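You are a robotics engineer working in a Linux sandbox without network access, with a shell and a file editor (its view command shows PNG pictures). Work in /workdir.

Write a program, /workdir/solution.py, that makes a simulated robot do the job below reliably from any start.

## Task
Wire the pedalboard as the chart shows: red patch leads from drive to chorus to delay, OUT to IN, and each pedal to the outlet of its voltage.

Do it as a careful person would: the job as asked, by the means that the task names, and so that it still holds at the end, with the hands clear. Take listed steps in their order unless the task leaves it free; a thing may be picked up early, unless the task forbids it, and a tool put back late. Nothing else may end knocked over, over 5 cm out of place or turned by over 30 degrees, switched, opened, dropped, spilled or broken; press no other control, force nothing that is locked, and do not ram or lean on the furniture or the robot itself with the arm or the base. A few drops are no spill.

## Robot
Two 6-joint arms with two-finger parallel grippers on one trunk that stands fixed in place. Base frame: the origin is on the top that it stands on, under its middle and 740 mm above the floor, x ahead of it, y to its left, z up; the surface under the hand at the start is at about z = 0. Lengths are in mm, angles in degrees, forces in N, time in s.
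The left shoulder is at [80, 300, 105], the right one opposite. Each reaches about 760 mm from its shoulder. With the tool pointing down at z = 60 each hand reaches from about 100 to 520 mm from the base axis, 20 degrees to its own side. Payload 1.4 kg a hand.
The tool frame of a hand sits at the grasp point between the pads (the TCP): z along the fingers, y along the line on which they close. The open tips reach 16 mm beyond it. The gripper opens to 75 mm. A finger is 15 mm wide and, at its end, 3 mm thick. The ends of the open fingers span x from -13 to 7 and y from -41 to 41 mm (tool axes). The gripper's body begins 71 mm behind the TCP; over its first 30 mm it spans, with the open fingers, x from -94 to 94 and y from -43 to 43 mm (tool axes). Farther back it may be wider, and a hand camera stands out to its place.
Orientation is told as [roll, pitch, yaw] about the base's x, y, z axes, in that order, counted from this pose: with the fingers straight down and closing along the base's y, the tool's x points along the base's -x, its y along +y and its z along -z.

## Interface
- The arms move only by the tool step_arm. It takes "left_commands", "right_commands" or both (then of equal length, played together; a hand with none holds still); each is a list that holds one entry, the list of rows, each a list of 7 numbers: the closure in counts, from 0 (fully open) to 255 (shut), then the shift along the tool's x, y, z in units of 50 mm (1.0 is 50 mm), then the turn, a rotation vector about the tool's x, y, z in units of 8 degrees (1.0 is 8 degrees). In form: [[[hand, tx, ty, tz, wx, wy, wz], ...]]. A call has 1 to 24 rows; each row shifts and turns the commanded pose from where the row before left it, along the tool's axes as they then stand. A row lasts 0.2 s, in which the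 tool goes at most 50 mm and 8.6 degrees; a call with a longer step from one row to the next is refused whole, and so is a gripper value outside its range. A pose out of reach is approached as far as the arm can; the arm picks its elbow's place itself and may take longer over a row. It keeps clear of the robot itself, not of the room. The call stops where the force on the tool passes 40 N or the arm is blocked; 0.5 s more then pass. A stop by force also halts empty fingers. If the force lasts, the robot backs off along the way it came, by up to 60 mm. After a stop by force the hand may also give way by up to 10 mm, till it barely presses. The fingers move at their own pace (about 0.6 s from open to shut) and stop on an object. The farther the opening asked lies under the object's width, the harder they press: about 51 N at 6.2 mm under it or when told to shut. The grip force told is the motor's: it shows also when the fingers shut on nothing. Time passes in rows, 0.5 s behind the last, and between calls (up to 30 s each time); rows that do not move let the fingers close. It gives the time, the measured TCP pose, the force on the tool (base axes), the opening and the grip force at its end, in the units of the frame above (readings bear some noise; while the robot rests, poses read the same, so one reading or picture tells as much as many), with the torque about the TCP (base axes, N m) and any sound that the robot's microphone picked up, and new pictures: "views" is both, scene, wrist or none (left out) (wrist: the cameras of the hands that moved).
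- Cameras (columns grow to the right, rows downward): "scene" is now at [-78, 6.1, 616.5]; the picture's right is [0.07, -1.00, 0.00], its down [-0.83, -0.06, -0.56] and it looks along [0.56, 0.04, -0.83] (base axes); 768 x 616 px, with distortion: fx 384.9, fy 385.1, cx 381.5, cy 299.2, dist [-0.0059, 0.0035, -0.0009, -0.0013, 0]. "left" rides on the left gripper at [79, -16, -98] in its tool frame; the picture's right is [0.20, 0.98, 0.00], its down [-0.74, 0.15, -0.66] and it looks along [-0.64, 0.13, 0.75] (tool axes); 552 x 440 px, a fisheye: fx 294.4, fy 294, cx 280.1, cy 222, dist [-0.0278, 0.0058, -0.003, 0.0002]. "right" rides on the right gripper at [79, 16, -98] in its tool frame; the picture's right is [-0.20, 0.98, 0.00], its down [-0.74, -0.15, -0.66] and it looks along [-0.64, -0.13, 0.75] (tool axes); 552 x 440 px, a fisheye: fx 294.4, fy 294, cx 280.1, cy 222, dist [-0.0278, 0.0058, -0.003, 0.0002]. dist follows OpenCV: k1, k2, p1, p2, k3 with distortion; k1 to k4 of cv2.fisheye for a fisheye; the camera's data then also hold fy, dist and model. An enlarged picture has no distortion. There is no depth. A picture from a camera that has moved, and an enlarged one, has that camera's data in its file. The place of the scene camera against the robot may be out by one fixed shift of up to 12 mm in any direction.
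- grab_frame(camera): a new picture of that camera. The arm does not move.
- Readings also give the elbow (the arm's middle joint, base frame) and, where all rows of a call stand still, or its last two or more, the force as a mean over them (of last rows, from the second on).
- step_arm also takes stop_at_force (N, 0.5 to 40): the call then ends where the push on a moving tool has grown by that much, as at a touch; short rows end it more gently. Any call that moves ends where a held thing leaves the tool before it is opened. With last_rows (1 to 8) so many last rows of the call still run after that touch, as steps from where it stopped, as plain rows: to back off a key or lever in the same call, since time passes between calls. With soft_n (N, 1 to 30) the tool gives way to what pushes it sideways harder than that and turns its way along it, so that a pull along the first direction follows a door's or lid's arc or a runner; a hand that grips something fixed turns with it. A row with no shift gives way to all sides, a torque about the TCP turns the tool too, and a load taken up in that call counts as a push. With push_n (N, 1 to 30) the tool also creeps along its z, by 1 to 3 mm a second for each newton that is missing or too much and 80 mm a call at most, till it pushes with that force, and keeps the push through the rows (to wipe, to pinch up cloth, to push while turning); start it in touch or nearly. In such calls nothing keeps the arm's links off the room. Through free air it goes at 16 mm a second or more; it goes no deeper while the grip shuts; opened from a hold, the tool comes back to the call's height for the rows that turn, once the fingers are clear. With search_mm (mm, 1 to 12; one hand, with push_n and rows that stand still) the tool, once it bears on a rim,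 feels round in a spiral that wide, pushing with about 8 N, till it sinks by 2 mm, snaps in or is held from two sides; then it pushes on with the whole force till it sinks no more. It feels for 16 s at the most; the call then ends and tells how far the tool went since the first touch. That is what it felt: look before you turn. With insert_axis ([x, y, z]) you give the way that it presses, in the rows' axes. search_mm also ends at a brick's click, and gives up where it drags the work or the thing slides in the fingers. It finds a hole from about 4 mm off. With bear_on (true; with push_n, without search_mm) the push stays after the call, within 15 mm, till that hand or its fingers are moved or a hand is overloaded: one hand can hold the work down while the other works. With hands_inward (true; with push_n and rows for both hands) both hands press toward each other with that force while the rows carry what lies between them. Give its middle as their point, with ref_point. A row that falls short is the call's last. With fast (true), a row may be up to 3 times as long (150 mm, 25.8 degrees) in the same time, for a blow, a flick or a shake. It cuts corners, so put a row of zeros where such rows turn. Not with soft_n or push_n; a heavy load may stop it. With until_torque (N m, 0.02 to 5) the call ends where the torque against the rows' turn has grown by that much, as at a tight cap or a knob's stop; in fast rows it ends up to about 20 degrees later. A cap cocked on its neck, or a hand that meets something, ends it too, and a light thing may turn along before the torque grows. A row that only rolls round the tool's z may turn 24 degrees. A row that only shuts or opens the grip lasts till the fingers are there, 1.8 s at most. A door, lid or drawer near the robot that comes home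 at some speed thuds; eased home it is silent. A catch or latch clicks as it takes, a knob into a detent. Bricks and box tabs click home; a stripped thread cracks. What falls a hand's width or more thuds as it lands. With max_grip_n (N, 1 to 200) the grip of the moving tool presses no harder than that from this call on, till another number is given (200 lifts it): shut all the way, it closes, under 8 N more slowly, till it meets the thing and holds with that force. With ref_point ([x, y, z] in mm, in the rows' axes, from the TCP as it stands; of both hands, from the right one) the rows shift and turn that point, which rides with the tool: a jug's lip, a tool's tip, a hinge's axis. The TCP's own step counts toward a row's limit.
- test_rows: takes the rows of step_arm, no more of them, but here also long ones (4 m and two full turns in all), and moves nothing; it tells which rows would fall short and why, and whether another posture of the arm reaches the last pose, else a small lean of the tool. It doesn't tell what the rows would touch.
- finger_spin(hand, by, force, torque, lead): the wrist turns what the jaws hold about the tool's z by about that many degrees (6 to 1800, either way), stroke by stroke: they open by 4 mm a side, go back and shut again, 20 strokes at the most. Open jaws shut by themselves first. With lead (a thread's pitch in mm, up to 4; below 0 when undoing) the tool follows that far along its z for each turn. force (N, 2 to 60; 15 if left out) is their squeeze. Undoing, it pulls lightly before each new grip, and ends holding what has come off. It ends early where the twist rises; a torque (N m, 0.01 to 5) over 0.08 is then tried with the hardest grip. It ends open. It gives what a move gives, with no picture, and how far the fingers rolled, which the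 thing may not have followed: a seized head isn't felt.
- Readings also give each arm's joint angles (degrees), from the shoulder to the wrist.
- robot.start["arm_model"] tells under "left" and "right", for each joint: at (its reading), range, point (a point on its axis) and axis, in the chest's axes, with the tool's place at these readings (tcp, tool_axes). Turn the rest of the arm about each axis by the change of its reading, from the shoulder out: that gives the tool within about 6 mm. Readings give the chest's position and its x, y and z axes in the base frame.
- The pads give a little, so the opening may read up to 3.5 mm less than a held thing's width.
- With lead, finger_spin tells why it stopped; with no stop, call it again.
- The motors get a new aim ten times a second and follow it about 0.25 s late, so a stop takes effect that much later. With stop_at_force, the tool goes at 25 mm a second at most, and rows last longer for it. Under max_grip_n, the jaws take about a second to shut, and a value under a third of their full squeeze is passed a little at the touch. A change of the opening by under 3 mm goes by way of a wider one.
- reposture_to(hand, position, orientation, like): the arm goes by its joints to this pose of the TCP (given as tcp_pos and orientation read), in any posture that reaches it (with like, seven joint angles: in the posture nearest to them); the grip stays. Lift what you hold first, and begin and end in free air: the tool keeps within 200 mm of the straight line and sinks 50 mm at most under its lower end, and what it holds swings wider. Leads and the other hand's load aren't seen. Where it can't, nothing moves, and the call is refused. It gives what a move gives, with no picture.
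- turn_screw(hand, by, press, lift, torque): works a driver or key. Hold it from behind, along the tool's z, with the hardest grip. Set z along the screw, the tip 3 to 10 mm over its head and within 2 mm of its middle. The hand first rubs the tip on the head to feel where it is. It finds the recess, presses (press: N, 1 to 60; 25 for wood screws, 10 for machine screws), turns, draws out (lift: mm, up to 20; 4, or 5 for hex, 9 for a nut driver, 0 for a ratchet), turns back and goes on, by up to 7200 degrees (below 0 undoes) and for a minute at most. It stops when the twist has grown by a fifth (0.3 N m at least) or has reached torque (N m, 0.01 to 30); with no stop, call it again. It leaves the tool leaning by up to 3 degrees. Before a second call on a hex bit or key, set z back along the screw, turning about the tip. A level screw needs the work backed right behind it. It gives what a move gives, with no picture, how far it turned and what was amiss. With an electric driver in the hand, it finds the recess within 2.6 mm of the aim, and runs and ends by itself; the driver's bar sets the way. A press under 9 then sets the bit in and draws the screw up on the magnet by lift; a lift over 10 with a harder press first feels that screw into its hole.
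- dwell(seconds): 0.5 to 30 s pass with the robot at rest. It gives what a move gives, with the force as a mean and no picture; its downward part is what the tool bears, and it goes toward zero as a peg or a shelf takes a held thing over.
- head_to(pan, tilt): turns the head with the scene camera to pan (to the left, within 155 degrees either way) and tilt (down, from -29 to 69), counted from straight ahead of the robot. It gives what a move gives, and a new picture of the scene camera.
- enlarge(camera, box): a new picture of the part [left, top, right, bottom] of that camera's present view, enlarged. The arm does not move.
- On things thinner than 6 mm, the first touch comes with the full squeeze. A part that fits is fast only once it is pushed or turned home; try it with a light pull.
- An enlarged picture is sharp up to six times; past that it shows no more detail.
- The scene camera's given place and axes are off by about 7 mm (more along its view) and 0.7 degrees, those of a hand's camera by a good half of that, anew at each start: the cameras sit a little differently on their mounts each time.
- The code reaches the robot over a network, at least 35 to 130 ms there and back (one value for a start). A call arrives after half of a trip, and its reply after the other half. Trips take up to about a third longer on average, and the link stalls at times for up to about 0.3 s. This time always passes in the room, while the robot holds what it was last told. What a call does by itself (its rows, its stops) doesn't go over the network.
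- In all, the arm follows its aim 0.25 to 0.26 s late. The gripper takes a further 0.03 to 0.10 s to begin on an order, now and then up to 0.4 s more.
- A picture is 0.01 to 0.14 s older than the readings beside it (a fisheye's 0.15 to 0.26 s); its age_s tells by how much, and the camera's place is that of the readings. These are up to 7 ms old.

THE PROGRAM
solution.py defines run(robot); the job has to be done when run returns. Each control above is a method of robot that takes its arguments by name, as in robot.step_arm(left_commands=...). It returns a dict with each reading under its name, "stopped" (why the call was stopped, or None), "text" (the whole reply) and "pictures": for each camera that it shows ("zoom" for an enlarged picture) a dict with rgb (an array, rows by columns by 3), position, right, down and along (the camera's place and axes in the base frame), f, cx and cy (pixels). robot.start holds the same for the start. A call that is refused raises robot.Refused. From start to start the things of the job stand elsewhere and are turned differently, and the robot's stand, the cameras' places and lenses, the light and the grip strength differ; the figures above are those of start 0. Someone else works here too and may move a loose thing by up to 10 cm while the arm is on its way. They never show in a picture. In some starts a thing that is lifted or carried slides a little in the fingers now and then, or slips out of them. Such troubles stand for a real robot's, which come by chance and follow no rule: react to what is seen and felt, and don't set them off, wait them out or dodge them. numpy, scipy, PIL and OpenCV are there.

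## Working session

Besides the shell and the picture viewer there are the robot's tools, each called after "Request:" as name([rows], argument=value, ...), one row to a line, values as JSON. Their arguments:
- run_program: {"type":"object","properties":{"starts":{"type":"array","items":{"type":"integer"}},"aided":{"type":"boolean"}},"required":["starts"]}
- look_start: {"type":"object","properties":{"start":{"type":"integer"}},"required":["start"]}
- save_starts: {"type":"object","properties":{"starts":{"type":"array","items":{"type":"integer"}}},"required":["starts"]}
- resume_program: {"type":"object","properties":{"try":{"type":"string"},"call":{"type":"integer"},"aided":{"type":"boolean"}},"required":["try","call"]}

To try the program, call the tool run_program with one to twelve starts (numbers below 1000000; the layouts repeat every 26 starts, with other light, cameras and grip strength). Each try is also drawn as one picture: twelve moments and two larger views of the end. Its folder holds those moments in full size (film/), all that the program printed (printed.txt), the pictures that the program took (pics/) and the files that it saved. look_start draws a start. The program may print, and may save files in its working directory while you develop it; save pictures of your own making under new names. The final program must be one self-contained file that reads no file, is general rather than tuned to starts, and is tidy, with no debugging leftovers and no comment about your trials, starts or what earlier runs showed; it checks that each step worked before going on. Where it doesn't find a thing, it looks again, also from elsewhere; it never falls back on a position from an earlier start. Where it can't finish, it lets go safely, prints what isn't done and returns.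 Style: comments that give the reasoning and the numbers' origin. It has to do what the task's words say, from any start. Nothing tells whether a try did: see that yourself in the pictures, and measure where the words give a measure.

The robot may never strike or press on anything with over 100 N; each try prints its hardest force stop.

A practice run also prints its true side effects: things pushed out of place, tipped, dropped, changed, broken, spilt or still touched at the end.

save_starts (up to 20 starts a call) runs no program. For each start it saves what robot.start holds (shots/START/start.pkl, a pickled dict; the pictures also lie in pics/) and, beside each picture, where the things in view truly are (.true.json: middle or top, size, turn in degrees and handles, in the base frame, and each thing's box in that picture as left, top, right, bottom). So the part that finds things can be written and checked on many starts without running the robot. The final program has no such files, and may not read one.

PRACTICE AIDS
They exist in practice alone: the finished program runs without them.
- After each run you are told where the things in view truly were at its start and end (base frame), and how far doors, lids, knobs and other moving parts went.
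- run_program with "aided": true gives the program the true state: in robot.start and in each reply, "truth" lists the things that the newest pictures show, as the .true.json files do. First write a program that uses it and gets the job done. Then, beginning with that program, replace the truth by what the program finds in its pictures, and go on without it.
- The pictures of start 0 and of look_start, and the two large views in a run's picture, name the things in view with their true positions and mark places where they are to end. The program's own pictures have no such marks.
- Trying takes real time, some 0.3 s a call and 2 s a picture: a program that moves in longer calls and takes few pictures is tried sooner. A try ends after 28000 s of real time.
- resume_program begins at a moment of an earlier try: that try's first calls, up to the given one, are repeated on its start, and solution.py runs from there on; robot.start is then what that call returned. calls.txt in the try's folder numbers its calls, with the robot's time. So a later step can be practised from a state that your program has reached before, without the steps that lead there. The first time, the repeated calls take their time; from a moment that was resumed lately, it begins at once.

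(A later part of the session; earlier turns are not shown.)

```bash
cd /workdir && cat src/40_plug.py src/50_table.py
```

```text
# ---------------------------------------------------------------------------------------------
# Plugs as the hand cameras see them. A plug's pose has its origin at the tip, and x pointing
# the way it goes in. Sizes in mm, measured in enlarged pictures.
# ---------------------------------------------------------------------------------------------
class Kind:
    def __init__(self, name, pin, pin_radius, body, radius, boot_radii, cable_radius, cable, home, grips, forces):
        self.name, self.pin, self.body, self.radius, self.cable_radius = name, pin, body, radius, cable_radius
        self.back, self.length = pin + body, pin + body + 10.0
        self.home = home                          # how deep its tip goes into a socket
        self.grips, self.forces = grips, forces
        self.cable = cable                        # its length between the boots
        # radius against distance from the tip: chamfered pin, body, rubber boot
        self.profile = np.array([(0, pin_radius - 1.3), (1.8, pin_radius), (pin, pin_radius), (pin + 0.2, radius),
                                 (self.back - 0.3, radius), (self.back, boot_radii[0]),
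                                 (self.length, boot_radii[1]), (self.length + 0.1, cable_radius)])

    def radius_at(self, s):
        return np.interp(s, *self.profile.T, left=0)


PATCH = Kind("patch", 30.0, 3.1, 34.0, 6.85, (4.1, 3.15), 2.3, 268.0, 30.0, (56, 60, 54), (12, 14, 16))
BARREL = Kind("power", 10.0, 2.7, 26.0, 5.4, (3.3, 2.4), 1.7, 520.0, 10.0, (36, 38, 34), (10, 12, 14))
CORNER = np.array([6.0, 0.0, 16.0])               # between the fingertips' corners on the camera's side (tool axes)


def plug_pose(tip, yaw):
    return Pose(about(Z, yaw), tip)


def heading(v):
    return np.degrees(np.arctan2(v[1], v[0]))


def outline(kind, eye):
    """The plug's edges as seen from `eye` (in the plug's axes): points, tangents, and weights."""
    u = unit(eye * [0, 1, 1])
    v = np.cross(X, u)
    ring = lambda a: np.cos(a) * u + np.sin(a) * v
    edges = []
    for (s0, r0), (s1, r1) in zip(kind.profile, kind.profile[1:]):
        for s in np.arange(s0 + 0.8, s1, 2.0):    # the flanks
            r = r0 + (r1 - r0) * (s - s0) / (s1 - s0)
            for side in (-1, 1):
                edges.append((*(r * ring(side * np.arccos(r / (eye @ u))) - s * X), *X, 0.6))
    behind = eye[0] < -kind.length
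    for k, arc, weight in ((1, 0, 1.2), (3, 0, 1.0), (4, np.pi, 1.0), (5, 0, 0.7), (6, 0, 0.5)):
        s, r = kind.profile[k]                    # the rims: of each the half that shows as an edge
        for a in arc + (0 if behind else np.pi) + np.linspace(-1.3, 1.3, 13):
            edges.append((*(r * ring(a) - s * X), *ring(a + np.pi / 2), weight))
    edges = np.array(edges)
    ray = edges[:, None, :3] + unit(eye - edges[:, :3])[:, None] * np.arange(0.5, 40, 0.5)[:, None]
    shows = (np.linalg.norm(ray[..., 1:], axis=-1) > kind.radius_at(-ray[..., 0]) - 0.15).all(1)
    return edges[shows, :3], edges[shows, 3:6], edges[shows, 6]


def behind_fingers(points, eye, gap):
    """Which points (tool axes) the fingers hide: each is a wedge that widens away from its tip."""
    ray = points[:, None] + unit(eye - points)[:, None] * np.arange(1, 70, 1.0)[:, None]
    x, y, up = ray[..., 0], np.abs(ray[..., 1]) - gap / 2, CORNER[2] - ray[..., 2]
    return ((up > 0) & (y > 0) & (y < 3 + 0.4 * up) & (x < CORNER[0] + 0.3 * up) & (x > -1 - 0.75 * up)).any(1)


def edge_maps(rgb, px_per_mm):
    """Strength of edges in eight directions, from 0 to 1; brightness and its changes count little."""
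    image = cv2.GaussianBlur(np.log(rgb + 12), (0, 0), max(0.8, 0.12 * px_per_mm))
    gx, gy = (cv2.Sobel(image, cv2.CV_32F, *d) * px_per_mm / 8 for d in ((1, 0), (0, 1)))
    xx, yy, xy = (gx * gx).mean(-1), (gy * gy).mean(-1), (gx * gy).mean(-1)
    maps = []
    for a in np.arange(8) * np.pi / 8:
        c, s = np.cos(a), np.sin(a)
        across = np.sqrt(np.maximum(xx * c * c + 2 * xy * c * s + yy * s * s, 0))
        along = np.sqrt(np.maximum(xx * s * s - 2 * xy * c * s + yy * c * c, 0))
        g = np.maximum(across - along, 0)
        maps.append(g / (g + 0.3))
    return np.array(maps, np.float32)


def fit_plug(view, kind, guess, sigma, tool, gap):
    """The plug's pose that lays its outline on the picture's edges, searched around a guess.
    sigma: the guess's spread along the plug's x, y, z (mm) and in rise and heading (degrees).
    Returns the pose and the mean edge strength along the outline."""
    px_per_mm = view.f / np.linalg.norm(guess.p - view.pose.p)
    sharp = edge_maps(view.rgb, px_per_mm)
    widened = {mm: np.array([cv2.GaussianBlur(cv2.dilate(m, np.ones((2 * round(mm * px_per_mm / 2) + 1,) * 2)),
                                              (0, 0), mm * px_per_mm / 2) for m in sharp]) for mm in (2.4, 1.0, 0.4)}
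    pivot = -(kind.pin + kind.body / 2) * X
    rng, sigma = np.random.default_rng(0), np.array(sigma, float)

    def placed(d):
        R = turn(np.c_[np.zeros(len(d)), -d[:, 3], d[:, 4]])
        return guess.R @ R, guess(pivot + d[:, :3] - R @ pivot)

    def search(mean, cov, maps, count, rounds):
        R, p = placed(mean[None])
        pose = Pose(R[0], p[0])
        points, tangents, weight = outline(kind, pose.inv()(view.pose.p))
        weight = weight * ~behind_fingers((tool.inv() @ pose)(points), tool.inv()(view.pose.p), gap)
        way = view.pixels(pose(points + 0.1 * tangents)) - view.pixels(pose(points))
        bins = np.rint(np.arctan2(way[:, 0], -way[:, 1]) / (np.pi / 8)).astype(int) % 8
        for _ in range(rounds):
            d = rng.multivariate_normal(mean, cov, count)
            R, p = placed(d)
            px = view.pixels(points @ R.transpose(0, 2, 1) + p[:, None])
            ok = view.inside(px)
            u, v = np.moveaxis(np.rint(px * ok[..., None]).astype(int), -1, 0)
            strength = (maps[bins, v, u] * ok) @ weight / max(weight.sum(), 1)
            score = strength - 0.004 * ((d / sigma) ** 2).sum(1)
            order = np.argsort(-score)[:25]
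            mean, cov = d[order].mean(0), 1.5 * np.cov(d[order].T) + np.diag((0.015 * sigma) ** 2)
        return score[order[0]], strength[order[0]], mean, cov

    results = []
    for slide in (0, -1, 1, -2, 2):               # rims can be taken for one another, so start at several places
        mean, cov = slide * 0.8 * sigma * [1, 0, 0, 0, 0], np.diag((sigma * [0.5, 1, 1, 1, 1]) ** 2)
        for maps, count, rounds in ((widened[2.4], 700, 2 * (sigma[1] > 2)), (widened[1.0], 700, 3), (widened[0.4], 300, 3), (sharp, 200, 5)):
            if rounds:
                score, strength, mean, cov = search(mean, cov, maps, count, rounds)
        results.append((score, strength, mean))
    _, strength, mean = max(results, key=lambda r: r[0])
    R, p = placed(mean[None])
    return Pose(R[0], p[0]), strength


def fingertip_shift(view, gap):
    """How far the fingertips show from where they should be, in a picture whose pose is in tool
    axes; their known distance gives the depth. None if they aren't seen against a plain ground."""
    tips = []
    for side in (-1, 1):
        centre = CORNER + side * (gap / 2 + 1.5) * Y      # a tip is 3 mm thick
        out = unit(np.cross(Y, centre - view.pose.p))
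        points = grid(centre, Y, out * np.sign(out[2]), 11, 11, 0.1)
        image = np.nan_to_num(view.sample(points).max(-1))
        dark = image < (np.percentile(image[:30], 5) + np.median(image[-80:])) / 2
        labels = cv2.connectedComponents(dark.astype(np.uint8))[1]
        if not dark[0].any():
            return None
        rows, cols = np.nonzero(labels == np.bincount(labels[0][dark[0]]).argmax())
        end = cols[(rows > rows.max() - 12) & (rows < rows.max() - 4)]
        if rows.max() > len(image) - 5 or not len(end) or np.ptp(end) > 45:
            return None
        tips.append(points[rows.max(), 0] + 0.1 * end.mean() * Y)
    span = tips[1] - tips[0]
    shift = view.pose.p + (np.mean(tips, 0) - view.pose.p) * (gap + 3) / np.linalg.norm(span) - CORNER
    return shift if np.hypot(span[0], span[2]) < 2 and np.linalg.norm(shift) < 14 else None




# ---------------------------------------------------------------------------------------------
# The table from above: where plugs lie, and which cable joins which
# ---------------------------------------------------------------------------------------------
TABLE = grid([-30, -60, 4.0], Y, X, 500, 310, 1.0)        # all that the arms reach, at a cable's top
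LINK = 5.0                                        # mm between the points of a traced cable


def turn_between(a, b):
    return np.abs((a - b + 180) % 360 - 180)


def apart(points, others):
    """Each point's distance to the nearest of the others."""
    return np.linalg.norm(points[:, None] - others, axis=-1).min(1)


def ramp(value, none, full):
    return np.clip((value - none) / (full - none), 0, 1)


def disc(size):
    return cv2.getStructuringElement(cv2.MORPH_ELLIPSE, (size, size))


def cells(points):
    """Row and column of points in a map of TABLE."""
    at = np.rint(np.asarray(points)[..., :2] - TABLE[0, 0, :2]).astype(int)
    return at[..., 0].clip(0, TABLE.shape[0] - 1), at[..., 1].clip(0, TABLE.shape[1] - 1)


def way_of(yaw):
    a = np.radians(yaw)
    return np.stack([np.cos(a), np.sin(a)], -1)


class Lying:
    """A plug on the table, or a stack of them: the middle of its body, its heading, and how well it matched."""

    def __init__(self, kind, middle, yaw, score=1.0):
        self.kind, self.middle, self.yaw, self.score = kind, np.array(middle, float)[..., :2], yaw, score

    def at(self, s):
        """The point of its axis that lies s mm behind the tip."""
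        return self.middle + (self.kind.pin + self.kind.body / 2 - np.asarray(s))[..., None] * way_of(self.yaw)

    @property
    def pose(self):
        return plug_pose(self.at(0) @ [X, Y] + self.kind.radius * Z, self.yaw)


# What a plug looks like from above. Each test names a map, a range behind the tip, some distances
# from the axis (mm), whether the map is high (1) or low (0) there, and how much of the match is
# lost where the worse and the better side fail it. A power plug is known by its outline if it lies
# alone, or by its bright pin, which shows unless it points away from the camera.
BLACK_BODY = [("solid", (12, 34), (0, 2, 3.8), 1, 1, 0), ("solid", (12, 16), (3.5,), 1, 0.5, 0),
              ("solid", (30, 34), (3.5,), 1, 0.4, 0), ("black", (38, 54), (0,), 1, 0.6, 0),
              ("hidden", (12, 34), (0,), 0, 1, 0)]
LOOKS = {
    BARREL: [BLACK_BODY + [("solid", (-8, 2), (0, 3), 0, 0.7, 0), ("solid", (-2, 4), (5.5,), 0, 0.3, 0.3),
                           ("solid", (12, 34), (9,), 0, 0.3, 0.4), ("solid", (41, 51), (6,), 0, 0.3, 0.3)],
             BLACK_BODY + [("metal", (3, 7), (0,), 1, 0.7, 0), ("solid", (1, 7), (0,), 0, 0.6, 0),
                           ("metal", (1, 7), (7,), 0, 0.1, 0.6), ("solid", (12, 34), (8,), 0, 0.04, 0.2),
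                           ("solid", (39, 49), (5.5,), 0, 0.04, 0.1), ("solid", (1, 7), (5,), 0, 0.04, 0.1)]],
    PATCH: [[("red", (66, 84), (0, 1.5), 1, 0.6, 0), ("red", (66, 72), (2.7,), 1, 0.4, 0),
             ("red", (66, 80), (6.5,), 0, 0.15, 0.3), ("red", (4, 60), (0, 3), 0, 1, 0), ("solid", (34, 60), (0, 3), 0, 0.6, 0),
             ("hidden", (20, 60), (0,), 0, 0.6, 0), ("edge", (32, 62), (7,), 1, 0.3, 0.4),
             ("edge", (2, 28), (3.1,), 1, 0.3, 0.4)]]}


class Overhead:
    """Maps of the table's plane, put together from pictures; the earlier ones are the sharper."""

    def __init__(self, views):
        rgb = np.zeros(TABLE.shape, np.float32)
        for view in views[::-1]:
            part = view.sample(TABLE)
            rgb = np.where(np.isnan(part), rgb, part)
        self.rgb = rgb = rgb + 3
        # The bare table is what has the prevailing hue. All else is judged against its local colour.
        tint = np.log(cv2.blur(rgb, (3, 3)) / np.median(rgb[rgb[..., 0] > 3][::7], 0))
        bare = ((np.ptp(tint, axis=-1) < 0.3) & (np.abs(tint[..., 0]) < 0.6)).astype(np.float32)
        table = ((cv2.blur(rgb * bare[..., None], (61, 61)) + 0.01 * rgb[bare > 0][::7].mean(0))
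                 / (cv2.blur(bare, (61, 61))[..., None] + 0.01))
        ratio, hue = rgb / table, np.array([2, 0, -1], np.float32)
        warmth = (rgb @ hue) / (table @ hue)      # about 0.15 on black, grey highlights included, and 0.6 in shadows
        self.maps = {"black": ramp(warmth, 0.62, 0.42),
                     "solid": cv2.morphologyEx(ramp(warmth, 0.5, 0.32), cv2.MORPH_CLOSE, disc(3)),
                     "metal": cv2.dilate(ramp(ratio[..., 2], 0.6, 0.95) * ramp(ratio[..., 2] / ratio[..., 0], 1.05, 1.3), disc(3)),
                     "red": ramp(ratio[..., 0] / ratio[..., 1], 1.45, 1.95) * (ratio[..., 0] > 0.25),
                     "hidden": cv2.dilate(cv2.erode(1 - bare, disc(39)), disc(55)) * (1 - bare)}    # board, robot, unseen
        self.eye = views[0].pose.p
        corners = self.shows_at(np.array(list(itertools.product(*np.transpose(BOARD)))))
        self.board = cv2.fillConvexPoly(0 * bare, cv2.convexHull(np.stack(cells(corners)[::-1], -1)), 1) > 0
        self.maps["hidden"][self.board] = 1
        shade = cv2.GaussianBlur(np.log(rgb.mean(-1)), (0, 0), 0.6)
        self.slope = np.dstack(np.gradient(shade))

    def shows_at(self, points):
        """Where points above the table show in the maps."""
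        return self.eye + (points - self.eye) * (self.eye[2] - TABLE[0, 0, 2]) / (self.eye[2] - points[..., 2:])

    def match(self, kind, middles, yaws):
        """How well plugs with these middles and headings agree with the maps, from 0 to 1."""
        ahead, aside = way_of(yaws)[:, None], way_of(yaws + 90)[:, None]

        def passes(name, span, offsets, high, worse, better):
            s, t = (a.reshape(-1, 1) for a in np.meshgrid(np.arange(span[0], span[1] + 1, 2.0), offsets))
            axis = middles[:, None] + (kind.pin + kind.body / 2 - s) * ahead
            at = cells([axis + t * aside, axis - t * aside])
            if name == "edge":
                value = np.abs((self.slope[at] * aside).sum(-1))
                value = np.minimum((value / (value + 0.04)).mean(-1) / 0.75, 1)
            else:
                value = self.maps[name][at].mean(-1)
            return 1 - np.array([better, worse]) @ np.sort(np.abs(high - value), 0)
        return np.max([np.prod([passes(*test) for test in look], 0) for look in LOOKS[kind]], 0)

    def plugs(self, kind, least=0.5):
        """All that looks like a plug of this kind."""
        free = self.maps["hidden"] == 0
        if kind is BARREL:                        # its body is thicker than a cable
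            seeds = (cv2.erode(self.maps["solid"], disc(7)) > 0.5) & free
        else:                                     # its boot is red, 22 mm behind the body's middle
            seeds = (cv2.erode(self.maps["red"], disc(3)) > 0.5) & free
        seeds = TABLE[::2, ::2, :2][seeds[::2, ::2]]
        if not len(seeds):
            return []
        yaws = np.tile(np.arange(-180, 180, 8.0), len(seeds))
        middles = np.repeat(seeds, 45, 0) + (kind is PATCH) * 22 * way_of(yaws)
        scores = np.concatenate([self.match(kind, middles[k:k + 20000], yaws[k:k + 20000])
                                 for k in range(0, len(yaws), 20000)])
        rng, found = np.random.default_rng(0), []
        while scores.max() > least - 0.25 and len(found) < 14:
            best = np.r_[middles[scores.argmax()], yaws[scores.argmax()]]
            scores[np.linalg.norm(middles - best[:2], axis=1) < 9] = 0
            for spread in (1.0, 0.6, 0.4):
                tries = best + spread * rng.normal(0, [2, 2, 4], (300, 3))
                fit = self.match(kind, tries[:, :2], tries[:, 2])
                best = tries[np.argsort(-fit)[:12]].mean(0)
            lean = (self.shows_at(np.r_[best[:2], kind.radius]) - best)[:2]       # its axis is above a cable's top
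            found.append(Lying(kind, best[:2] - lean, best[2], fit.max()))
        return [plug for plug in found if plug.score > least]

    def traces(self, kind, start, ends):
        """Follow the cable from one plug's boot by a beam search. For each of the other plugs: the
        cost of the best smooth line of a cable's length that ends there, and that line. Last comes
        the best line with no set end, as far as the cable shows."""
        cable = np.minimum(cv2.GaussianBlur(self.maps["red" if kind is PATCH else "black"], (0, 0), 1.0) / 0.85, 1)
        missing = np.where(self.maps["hidden"] > 0, 0.45 - 0.2 * cable, 1 - cable)
        bends = np.array([-24, -17, -11, -6, -2.5, 0, 2.5, 6, 11, 17, 24])
        offsets = np.repeat(np.arange(-2, 3.0), 5)[:, None] * way_of(start.yaw + 90)
        at, yaw = start.at(kind.length) + offsets, start.yaw + 180 + np.tile(np.arange(-10, 11.0, 5), 5)
        bend, cost, history = np.zeros(25), np.zeros(25), [(at, np.zeros(25, int))]

        def line_to(index, steps):
            line = []
            for points, parents in history[steps::-1]:
                line.append(points[index])
                index = parents[index]
            return np.array(line[::-1])

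        results = [(np.inf, None)] * len(ends)
        for n in range(1, int(1.15 * kind.cable / LINK)):
            parent, change = np.repeat(np.arange(len(at)), len(bends)), np.tile(bends, len(at))
            yaw = yaw[parent] + change
            stride = LINK * way_of(yaw)
            at = at[parent] + stride
            cost = (cost[parent] + (missing[cells(at)] + missing[cells(at - stride / 2)]) / 2
                    + (change / 40) ** 2 + ((change - bend[parent]) / 40) ** 2)
            order = np.argsort(cost)
            state = np.rint(np.c_[at / 2, yaw % 360 / 8][order]) @ [1e6, 1e3, 1]
            keep = order[np.sort(np.unique(state, return_index=True)[1])[:700]]
            at, yaw, bend, cost = at[keep], yaw[keep], change[keep], cost[keep]
            history.append((at, parent[keep]))
            short = abs(n * LINK / kind.cable - 1)
            for k, end in enumerate(ends if short < 0.2 else []):
                total = (cost + (np.linalg.norm(at - end.at(kind.length), axis=1) / 4) ** 2
                         + (turn_between(yaw, end.yaw) / 25) ** 2 + (short / 0.06) ** 2)
                if total.min() < results[k][0]:
                    results[k] = total.min(), line_to(total.argmin(), n)
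        line = line_to(0, int(0.95 * kind.cable / LINK))
        shown = np.cumsum(0.2 - missing[cells(line)])
        return results + [(np.inf, line[:shown.argmax() + 1])]


class End:
    """One plug of a lead: in a socket, or else where it was last seen lying."""

    def __init__(self, kind):
        self.kind, self.mate, self.socket, self.seen, self.cable = kind, None, None, None, None
        self.places, self.stirred = [], False     # where it lay or should have got to; has it been touched since?
        self.home = False                         # is it known to sit all the way in its socket?
        self.tried = []                           # the moves made with it so far


def distinct(plugs):
    """The best first; of two that share a body or a boot, only the better."""
    kept = []
    for plug in sorted(plugs, key=lambda p: -p.score):
        own = plug.at(np.linspace(plug.kind.pin + 6, plug.kind.length, 9))
        if all(np.sort(apart(own, p.at(np.arange(0, p.kind.length + 20, 2.0))))[2] > 5.5 for p in kept):
            kept.append(plug)
    return kept


def identify(overhead, ends, plugged, closer=()):
    """Tell which of the plugs in sight is which end, by the cables that join them and by where
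    the ends were before. `plugged` maps the ends that are in sockets to how they show from above.
    closer: maps from the hand cameras, which may show more plugs."""
    kind, free = ends[0].kind, [end for end in ends if end not in plugged]
    found = [p for p in distinct([p for maps in (overhead, *closer) for p in maps.plugs(kind)])
             if all(np.linalg.norm(p.middle - q.middle) > 14 or turn_between(p.yaw, q.yaw) > 20
                    for q in plugged.values())][:len(free) + 2]
    anchors = [end.mate for end in free if end.mate in plugged]
    n, starts = len(found), found + [plugged[end] for end in anchors]
    traces = [overhead.traces(kind, start, starts) for start in starts]
    untraced = 14.0                               # clear traces cost 2 to 6; a hidden cable tells nothing
    joined = np.array([[t[0] for t in row[:-1]] for row in traces]).reshape(len(starts), len(starts))
    joined = np.pad(np.minimum(np.minimum(joined, joined.T), untraced), (0, 1), constant_values=untraced)
    for i, j in np.ndindex(n, n):                 # at a pinch, the two plugs of a lead lie close
        joined[i, j] += min(np.linalg.norm(found[i].middle - found[j].middle) / 30, 3.5)
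    # Try every way to share out the plugs; -1 stands for an end that isn't in sight.
    ways = np.array([way for way in itertools.product(range(-1, n), repeat=len(free))
                     if len(set(way) - {-1}) == len(way) - way.count(-1)])
    cost = np.zeros(len(ways))
    for k, end in enumerate(free):
        own = [20 * max(0.88 - p.score, 0) for p in found]
        for i, p in enumerate(found if end.places else []):
            moved = min(np.linalg.norm(p.middle - q.middle) + turn_between(p.yaw, q.yaw) / 4 for q in end.places)
            own[i] += min(moved / 5, 1.5 if end.stirred else 4) + moved / 70
        cost += np.array(own + [9.0])[ways[:, k]]
        if end.mate in plugged:
            cost += joined[ways[:, k], n + anchors.index(end.mate)]
        else:
            cost += joined[ways[:, k], ways[:, free.index(end.mate)]] / 2
    index = dict(zip(free, ways[cost.argmin()]))
    index.update({end: n + k for k, end in enumerate(anchors)})
    for end, i in index.items():
        j = index[end.mate]
        end.seen, end.cable = starts[i] if i >= 0 else None, None
        if i >= 0:
            end.places, end.stirred = [end.seen], False
            options = [(untraced, traces[i][-1][1], 1)] + [(*traces[i][j], 1), (*traces[j][i], -1)] * int(j >= 0)
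            _, line, way = min(options, key=lambda option: option[0])
            end.cable = line[::way]
```

```bash
cd /workdir && cat src/60_bench.py src/70_hand.py
```

```text
# ---------------------------------------------------------------------------------------------
# The bench: what is known of the scene, and how it is kept up to date
# ---------------------------------------------------------------------------------------------
def hand_points(opening):
    """Points on the outside of the fingers, the gripper's body, its camera and the wrist (tool axes)."""
    points = [(x, side * (opening / 2 + out), CORNER[2] - up)
              for up in (0, 7, 15, 25, 40, 60) for side in (-1, 1) for out in (0, 3 + 0.4 * up)
              for x in np.linspace(-1 - 0.75 * up, 6 + 0.3 * up, 4)]
    points += itertools.product((-94, -60, -25, 10), (-48, 0, 48), (-71, -130))
    points += itertools.product((71, 105), (-33, 0, 33), (-88, -122))
    return np.array(points, float)


class Bench:
    def __init__(self, robot):
        self.robot = robot
        self.left, self.right = self.arms = [Arm(robot, side) for side in ("left", "right")]
        self.left.other, self.right.other = self.right, self.left
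        self.ends = [End(kind) for kind in [PATCH] * 4 + [BARREL] * 6]
        for k, end in enumerate(self.ends):
            end.mate = self.ends[k ^ 1]
        self.scene = self.overhead = None
        self.labels = []
        self.misses = []                          # where fingers have come down in vain

    @property
    def filled(self):
        return {end.socket: end for end in self.ends if end.socket}

    @property
    def marks(self):
        return [mark for mark in HOLES if mark.socket not in self.filled] + self.labels

    def enlarge_table(self, wide):
        """Three-fold enlargements of the table: left and right in front of the board, and beside it."""
        return [enlarged(self.robot, "scene", wide, wide.pixels(np.array([x, y, 0.0])), np.array([256, 205]))
                for x, y in ((-130, 130), (-130, -280), (110, -370))]

    def find_frame(self):
        """Find the board for the first time, turning the head if it has to. Returns the pictures."""
        for pan, tilt in ((0, 56), (15, 52), (-15, 52), (0, 45)):
            wide = View(self.robot.head_to(pan=pan, tilt=tilt)["pictures"]["scene"])
            board = find_board(wide)
            if board is None:
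                continue
            wide.pose = board.inv() @ wide.told
            coarse_register(wide, [12, 12, 12, 0.8, 0.8, 0.8])
            views = self.enlarge_table(wide)
            if len(register(views[:2], self.marks, [10, 10, 10, 0.5, 0.5, 0.5], (8, 3))) < 6:
                continue
            wide.pose = views[2].pose = views[0].pose
            self.labels = print_marks(views[:2])
            base = wide.pose @ wide.told.inv()    # the robot stands on the same table, so it is level
            board = base.inv()
            for arm in self.arms:
                arm.base = Pose(turn(heading(board.R[:, 0]) * Z), board.p * [1, 1, 0]).inv()
            self.scene = wide
            return views
        raise Setback("the pedalboard isn't in sight")

    def follow_frame(self):
        """The head stands still, so what its pictures show to have changed is the board's slide
        over the table. The frame goes with the board. Returns the pictures, None if it is lost."""
        wide = View(self.robot.grab_frame(camera="scene")["pictures"]["scene"])
        wide.pose = before = self.scene.pose
        flat = [15, 15, 0.01, 0.001, 0.001, 3]
        for search in (False, True):
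            if search:
                wide.pose = self.left.base.inv() @ before
                board = find_board(wide)
                if board is None:
                    return None
                wide.pose = board.inv() @ wide.pose
                coarse_register(wide, [20, 20, 0.01, 0.001, 0.001, 2])
            views = self.enlarge_table(wide)
            if len(register(views[:2], self.marks, flat, (8, 3))) >= 8:
                wide.pose = views[2].pose = views[0].pose
                for arm in self.arms:
                    arm.base = wide.pose @ before.inv() @ arm.base
                self.scene = wide
                return views
        return None

    def look_down(self, place):
        """A map of the table round a place, from a hand camera 230 mm above it. None if none gets there."""
        options = [(arm, tool_pose([*(place + 30 * way_of(yaw)), 130], yaw)) for arm in self.arms for yaw in range(-90, 91, 30)]
        options = [(arm, tool) for arm, tool in options if arm.slack(tool) > 6 and self.room(tool, OPEN) > 15]
        if not options:
            return None
        arm, tool = max(options, key=lambda option: option[0].slack(option[1]))
        arm.move(tool, speed=48, rest=2)
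        view = arm.zoom(place @ [X, Y] + 70 * np.array([X, -X, Y, -Y]))
        arm.park()
        return Overhead([view])

    def look(self, closer_at=()):
        """Take the arms out of the way, and find the board and all loose plugs."""
        closer = [maps for maps in map(self.look_down, closer_at) if maps]
        for arm in self.arms:
            arm.park()
        views = (self.scene and self.follow_frame()) or self.find_frame()
        self.overhead = Overhead(views + [self.scene])
        for kind in (PATCH, BARREL):
            ends = [end for end in self.ends if end.kind is kind]
            if not all(end.socket for end in ends):
                identify(self.overhead, ends, {end: self.projected(end) for end in ends if end.socket}, closer)

    def projected(self, end):
        """Where a plug in a socket shows in the table's plane."""
        kind = end.kind
        boot = self.overhead.shows_at(SOCKETS[end.socket] + (kind.home - kind.length) * X)
        return Lying(kind, boot + (kind.body / 2 + 10) * X, 0.0)

    def depths(self):
        """How deep each plug sits in its socket, by six-fold enlargements; None where it is gone."""
        depths, no_hand = {}, Pose(p=-1000 * Z)
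        for name, (y, *_) in BOXES.items():
            ends = [end for socket, end in self.filled.items() if socket[0] == name]
            if ends:
                view = enlarged(self.robot, "scene", self.scene, self.scene.pixels([-20, y, SOCKET_Z]), np.array([128, 103]))
                register([view], self.marks, [0.5, 0.5, 0.5, 0.05, 0.05, 0.05], (2.5,))
            for end in ends:
                home = Pose(p=SOCKETS[end.socket] + MOUTH + end.kind.home * X)
                plug, strength = fit_plug(view, end.kind, home, [5, 0.5, 0.5, 1, 1], no_hand, 0)
                print("   depth", end.socket, round(strength, 2), plug.minus(home))
                depths[end] = plug.p[0] if strength > 0.17 else None
        return depths

    def sight(self, arm, rough=False):
        """The tool's true pose by the marks that its camera sees; None if they aren't found.
        rough: the arm's model may still be centimetres off, so begin with the boxes' colours."""
        view = arm.view()
        believed = view.pose
        if rough:
            coarse_register(view, [15, 15, 15, 3, 3, 3])
        found = register([view], self.marks, [5, 5, 5, 2, 2, 2] if rough else [3, 3, 3, 1, 1, 1])
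        print("   sight", arm.side, len(found), view.pose.minus(believed))
        if len(found) < (8 if rough else 4) or all(mark.socket for _, mark, _ in found):
            return None                           # holes alone could be taken for their neighbours
        return view.pose @ arm.mount.inv()

    def calibrate(self, arm):
        """Look at the board from several postures, to learn the arm's errors. The fingers are
        what stays dark in all these pictures; their tips show where the camera truly sits."""
        out = 1 if arm is self.left else -1
        arm.opening, brightest, shift = 70, 0, None
        middle = BOXES["chorus" if arm is self.left else "delay"][0]
        for x, aside, z, yaw, pitch in ((-100, 30, 110, 0, 20), (-110, 120, 100, -25, 20), (-170, 70, 90, 10, 5),
                                        (-140, -20, 130, 15, 25), (-190, 110, 90, -10, 0), (-130, 60, 90, -15, 15)):
            try:
                arm.move(tool_pose([x, middle + aside * out, z], yaw * out, pitch), speed=48, rest=2)
            except Setback:
                continue
            tool = self.sight(arm, rough=not arm.sights)
            if tool is not None:
                arm.learn(tool @ arm.mount)
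            tips = arm.zoom(arm.pose([CORNER + 40 * Y, CORNER - 40 * Y]))
            tips.rgb = brightest = np.maximum(brightest, tips.rgb)
            tips.pose = arm.mount
            shift = fingertip_shift(tips, arm.gap)
            print("   tips", shift)
            if shift is not None and len(arm.sights) >= 3:
                break
        if shift is not None:
            arm.mount = arm.mount.shifted(-shift)
        arm.refit()
        print("   errors", arm.errors)

    def obstacles(self):
        """Boxes (low corner, high corner) that the hands must keep out of."""
        boxes = [BOARD,
                 ((175, -220, 0), (400, 220, 320)),               # the chart behind it
                 ((-900, -900, 0), (900, -590, 900))]             # the wall on its right
        for name, (y, half, depth, top, _) in BOXES.items():
            boxes.append(((0, y - half, 0), (depth, y + half, top)))
            if name in PEDALS:                    # knobs and switch
                boxes.append(((22, y - half, 0), (depth, y + half, top + 22)))
        for socket, end in self.filled.items():
            y, r = SOCKETS[socket][1], end.kind.radius
            boxes.append(((end.kind.home - end.kind.length, y - r, 0), (0, y + r, SOCKET_Z + r)))
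            if end.kind is PATCH:                 # its stiff cable stands out before it bends
                boxes.append(((-70, y - 2, 0), (0, y + 2, SOCKET_Z)))
        return np.array(boxes, float)

    def room(self, tool, opening):
        """The least distance between the hand in this pose and an obstacle."""
        points, boxes = tool(hand_points(opening))[:, None], self.obstacles()
        gaps = np.maximum(np.maximum(boxes[:, 0] - points, points - boxes[:, 1]), 0)
        return np.linalg.norm(gaps, axis=-1).min()


# ---------------------------------------------------------------------------------------------
# What a hand does with a plug or a cable
# ---------------------------------------------------------------------------------------------
HOVER = 24.0                                      # fingertips over the table for a close look: 10 above a plug
CARRY = 70.0                                      # a carried plug's height: the fingers clear plugged ones by 17
LIFT = 50.0                                       # the least by which an arm must be able to rise from a grip
FLEX = 0.3                                        # mm that the readings run ahead for each newton of push
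LIGHT, FIRM = 12, 200                             # grips (N): a thin cable would vanish in hard-pressed pads
FINGER = 22.5                                     # a finger leaning 20 degrees meets a box this far ahead of CORNER


def fingers_at(point, yaw, pitch):
    """The tool's pose with its fingertips' corners at this point."""
    return tool_pose(point, yaw, pitch) @ Pose(p=-CORNER)


def grip_on(kind, s, pitch, reverse=False):
    """A lying plug's pose in tool axes, with the fingertips on the table s mm behind its tip."""
    return fingers_at(np.zeros(3), 180 * reverse, pitch).inv() @ plug_pose([s, 0, kind.radius], 0)


def opening_for(radius):
    return 2 * radius + 10                        # 5 mm a side: twice the error after a close look


def raised(pose, z):
    return Pose(pose.R, pose.p * [1, 1, 0] + z * Z)


def above(arm, tool, z):
    """The pose raised to this height, or as far as the arm reaches there."""
    return next((raised(tool, h) for h in np.arange(z, tool.p[2], -10) if arm.slack(raised(tool, h)) > 1), tool)


def go(arm, *goals, **options):
    """A move through free air."""
    stopped = arm.move(*goals, **options)
    miss = goals[-1].minus(arm.pose)
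    if stopped and (stopped != "out of reach" or np.linalg.norm(miss[:3]) > 8):
        raise Setback(f"the {arm.side} arm was stopped ({stopped})")
    if np.linalg.norm(miss[:3]) > 20 or np.linalg.norm(miss[3:]) > 8:
        arm.move(arm.pose, free=False)            # give way, or it would spring off once it lets go
        raise Setback(f"the {arm.side} arm was held back")


def come_over(arm, tool):
    """Bring the empty hand to just above a pose, from well above the knobs."""
    go(arm, above(arm, tool, 125), tool.shifted(HOVER * Z), speed=45, rest=2)


def check_hold(arm, radius):
    """The pads give, so the opening reads up to 3 mm under the width of what they hold."""
    if not max(0.3, 2 * radius - 3.2) < arm.gap < 2 * radius + 0.5:
        raise Setback(f"the {arm.side} hand holds {arm.gap:.1f} mm instead of {2 * radius:.1f}")


def close_look(arm, kind, guess, sigma):
    """The plug's pose in an enlarged picture of the hand camera."""
    view = arm.zoom(guess([0 * X, -kind.length * X]))
    plug, strength = fit_plug(view, kind, guess, sigma, arm.pose, arm.gap)
    print("   fit", round(strength, 2), guess.R.T @ (plug(-kind.back * X) - guess(-kind.back * X)), guess.R.T @ plug.minus(guess)[3:])
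    note("fit", view=view.pose, kind=kind.name, guess=guess, plug=plug, tool=arm.pose, gap=arm.gap, sigma=sigma)
    if strength < 0.3:
        raise Setback(f"the {kind.name} plug isn't where it should be")
    return plug


def find_cable(arm, kind, tool):
    """How far to the side of the fingertips' place a cable lies. Red and black are both dark in
    green; the best line of a cable's width counts, the nearer the better."""
    centre, step, r = tool(CORNER) + kind.cable_radius * Z, 0.4, kind.cable_radius
    view = arm.zoom(centre + np.outer([-20, 20], tool.R[:, 1]))
    offsets, best = np.arange(-40, 41) * step, (0.35, None)
    for angle in range(-24, 25, 8):
        aside = about(Z, angle) @ tool.R[:, 1]
        green = np.nan_to_num(view.sample(grid(centre, aside, np.cross(Z, aside), 16, 7, step))[..., 1])
        dark = ramp(green / (np.percentile(green, 80) + 1), 0.75, 0.45).mean(0)
        band = np.convolve(dark, np.abs(offsets) < r, "same") * step / (2 * r)
        flanks = np.interp(offsets + np.array([[-2 * r - 1], [2 * r + 1]]), offsets, band)
        score = band - 0.3 * flanks.sum(0) - (offsets / 22) ** 2 - (angle / 80) ** 2
        if score.max() > best[0]:
            best = score.max(), offsets[score.argmax()] * aside
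    print("   cable at", best)
    if best[1] is None:
        raise Setback(f"the {kind.name} cable isn't where it should be")
    return best[1]


def let_go(arm):
    """Open just enough and rise straight up."""
    arm.grip(min(arm.gap + 9, OPEN) if arm.opening == 0 else arm.opening)
    tool = arm.pose
    arm.move(above(arm, tool, tool.p[2] + 20), above(arm, tool, max(tool.p[2] + 25, 120)), speed=30, rest=0)


def pick(arm, end, held, height):
    """Take a lying plug, so that it has the pose `held` in tool axes, and lift it to a height."""
    kind = end.kind
    arm.opening = opening_for(kind.radius)
    come_over(arm, end.seen.pose @ held.inv())
    plug = close_look(arm, kind, end.seen.pose, [5, 5, 2.5, 2, 6])
    middle = plug(-(kind.pin + kind.body / 2) * X)
    lying = Lying(kind, middle, heading(plug.R[:, 0]))
    tool = lying.pose.shifted((middle[2] - kind.radius) * Z) @ held.inv()
    end.stirred = end.mate.stirred = True
    # Aim 1 mm into the table: the soft joints then rest the fingertips on it with a few newtons.
    go(arm, tool.shifted(HOVER * Z), tool.shifted(-Z), speed=12, free=False)
    print("   down", arm.pose.minus(tool), arm.force)
    arm.grip(0, max_grip_n=FIRM)
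    check_hold(arm, kind.radius)
    # Near the board it may lie under the deck or a plugged plug, so draw it out low first.
    x, y = lying.at(np.array([0, kind.length])).T
    out = tool.shifted([-max(0, x.max() + 48) * (np.abs(y).min() < BOARD[1][1] and x.min() < 0), 0, 5])
    go(arm, tool.shifted(3 * Z), out, above(arm, out, tool.p[2] + height), speed=22, rest=0)
    print("   gap", arm.gap)
    check_hold(arm, kind.radius)


def lay(arm, end, held, spot, via=()):
    """Put the held plug down at a spot, without a drop."""
    tool = spot.pose @ held.inv()
    go(arm, *[plug @ held.inv() for plug in via], tool.shifted(LIFT * Z), speed=30, rest=0)
    check_hold(arm, end.kind.radius)
    end.places.append(spot)
    arm.move(tool.shifted(10 * Z), tool, speed=15, free=False)
    let_go(arm)


def tow(arm, end, tool, goal):
    """Pinch a lead's cable and draw it low over the table, so that the plug follows from under
    whatever lies on it. 15 mm clears other cables and plugs."""
    arm.opening = opening_for(end.kind.cable_radius)
    come_over(arm, tool)
    tool = tool.shifted(find_cable(arm, end.kind, tool))
    end.stirred = end.mate.stirred = True
    go(arm, tool.shifted(HOVER * Z), tool.shifted(-1.5 * Z), speed=12, free=False)
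    arm.grip(0, max_grip_n=LIGHT)
    print("   cable", arm.gap, arm.pose.minus(tool), arm.force)
    check_hold(arm, end.kind.cable_radius)
    go(arm, tool.shifted(15 * Z), goal.shifted(15 * Z), goal.shifted(3 * Z), speed=16, free=False)
    print("   towed", arm.gap, arm.pose.minus(goal), arm.force)
    let_go(arm)


class Plugging:
    """A plug in the hand on its way into a socket, steered by the hand camera."""

    def __init__(self, bench, arm, end, socket, held):
        self.bench, self.arm, self.end, self.socket, self.held = bench, arm, end, socket, held
        self.kind, self.mouth = end.kind, Pose(p=SOCKETS[socket] + MOUTH)
        self.error = np.zeros(6)                  # the plug's true pose against the arm's model of it

    def tool_at(self, depth, aside=np.zeros(3)):
        return self.mouth.shifted(depth * X + aside).nudged(-self.error) @ self.held.inv()

    def felt(self):
        """The tip's place against the socket's mouth, by the readings."""
        return (self.arm.pose @ self.held).p + self.error[:3] - self.mouth.p

    def seen(self, learn=False):
        """The same by the camera, which also brings the error up to date."""
        arm, tool = self.arm, self.bench.sight(self.arm)
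        if tool is None:
            raise Setback("the hand camera doesn't find the board where it was")
        if learn and np.linalg.norm(tool.p - arm.pose.p) < 8:
            arm.learn(tool @ arm.mount)
        self.error = (tool @ self.held).minus(arm.pose @ self.held)
        print("   tip", (tool @ self.held).minus(self.mouth), arm.force, arm.gap)
        return self.felt()

    def pushing(self, depth, force, speed, aside=np.zeros(3)):
        return self.arm.rows_through(self.tool_at(depth + FLEX * force, aside), speed=speed, push=(force * X, self.held.p))

    def look_at_grip(self):
        """See how the plug really sits in the fingers."""
        arm = self.arm
        check_hold(arm, self.kind.radius)
        self.held = arm.pose.inv() @ close_look(arm, self.kind, arm.pose @ self.held, [3.5, 0.8, 2, 4, 1.5])
        if -self.held.inv()(CORNER)[0] < self.kind.home + FINGER:
            raise Setback("the grip is too near the tip for the plug to go home")

    def approach(self, via, height):
        """Come down before the socket, once the board is seen to be still in its place."""
        arm, rise = self.arm, (height - SOCKET_Z) * Z
        depth = next((d for d in (-28, -22) if arm.room(self.tool_at(d, rise)) > 10), -16)
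        go(arm, *[plug @ self.held.inv() for plug in via], self.tool_at(depth, rise), speed=30, rest=2)
        check_hold(arm, self.kind.radius)
        self.seen()
        go(arm, self.tool_at(-16), rest=2)

    def enter(self):
        """Set the tip in. With 2 N behind it, its chamfer finds the hole from 2.5 mm off; if it
        hasn't clearly, it is rubbed round a small circle with 5 N."""
        arm = self.arm
        for _ in range(3):
            self.look_at_grip()
            self.seen(learn=True)
            aside = np.zeros(3)
            for _ in range(3):
                go(arm, self.tool_at(-13, aside), self.tool_at(-4, aside), speed=6)
                miss = self.felt() * [0, 1, 1]
                print("   before", self.felt())
                if np.linalg.norm(miss) < 2.0:
                    break
                aside -= 0.8 * miss               # the same approach ends the same way, so aim off
            arm.play(self.pushing(3.5, 2, 3) + arm.still(2))
            print("   entered", self.felt())
            if self.felt()[0] > 3:
                return
            arm.play([row for way in (-Z, Y, Z, -Y, -Z, 0 * Z) for row in self.pushing(4, 5, 1.5, 1.5 * way)] + arm.still(1))
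            print("   rubbed", self.felt())
            if self.felt()[0] > 3 + 5 * FLEX:
                return
            go(arm, self.tool_at(-16), speed=8, rest=2, free=False)
        raise Setback(f"the {self.kind.name} plug doesn't enter its socket")

    def press(self):
        """Push till the plug snaps home. The aim sweeps ahead at a steady force, which keeps the
        wrist from bending and jamming the pin. Over 16 N the board would slide."""
        arm, kind, depth = self.arm, self.kind, self.felt()[0]
        self.end.socket, self.end.seen, self.end.home = self.socket, None, False
        for force in kind.forces:
            stopped = arm.play(self.pushing(depth - 1, force, 4) + self.pushing(kind.home + 1, force, 2.2) + arm.still(1))
            heard = arm.heard
            print("   pushed", force, self.felt(), arm.force, arm.heard, stopped)
            arm.play(self.pushing(min(self.felt()[0] - FLEX * force, kind.home), 0, 4) + arm.still(1))
            if "snap" in heard + arm.heard:
                self.end.home = True
                break
            depth = self.seen()[0]
            if depth > kind.home - 0.7:
                self.end.home = True
                break
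            if depth < 2:
                self.end.socket = None
                go(arm, self.tool_at(-16), speed=8, free=False)
                raise Setback(f"the {kind.name} plug stands on the rim")
        let_go(arm)

    def take_again(self, depth):
        """Take hold of a plug that sits part of the way in its socket."""
        arm = self.arm
        arm.opening = opening_for(self.kind.radius)
        come_over(arm, self.tool_at(depth))
        self.seen()
        plug = close_look(arm, self.kind, self.tool_at(depth) @ self.held, [4, 1, 1, 2, 2])
        tool = plug @ self.held.inv()
        go(arm, tool.shifted(HOVER * Z), tool, speed=12)
        arm.grip(0, max_grip_n=FIRM)
        check_hold(arm, self.kind.radius)
```

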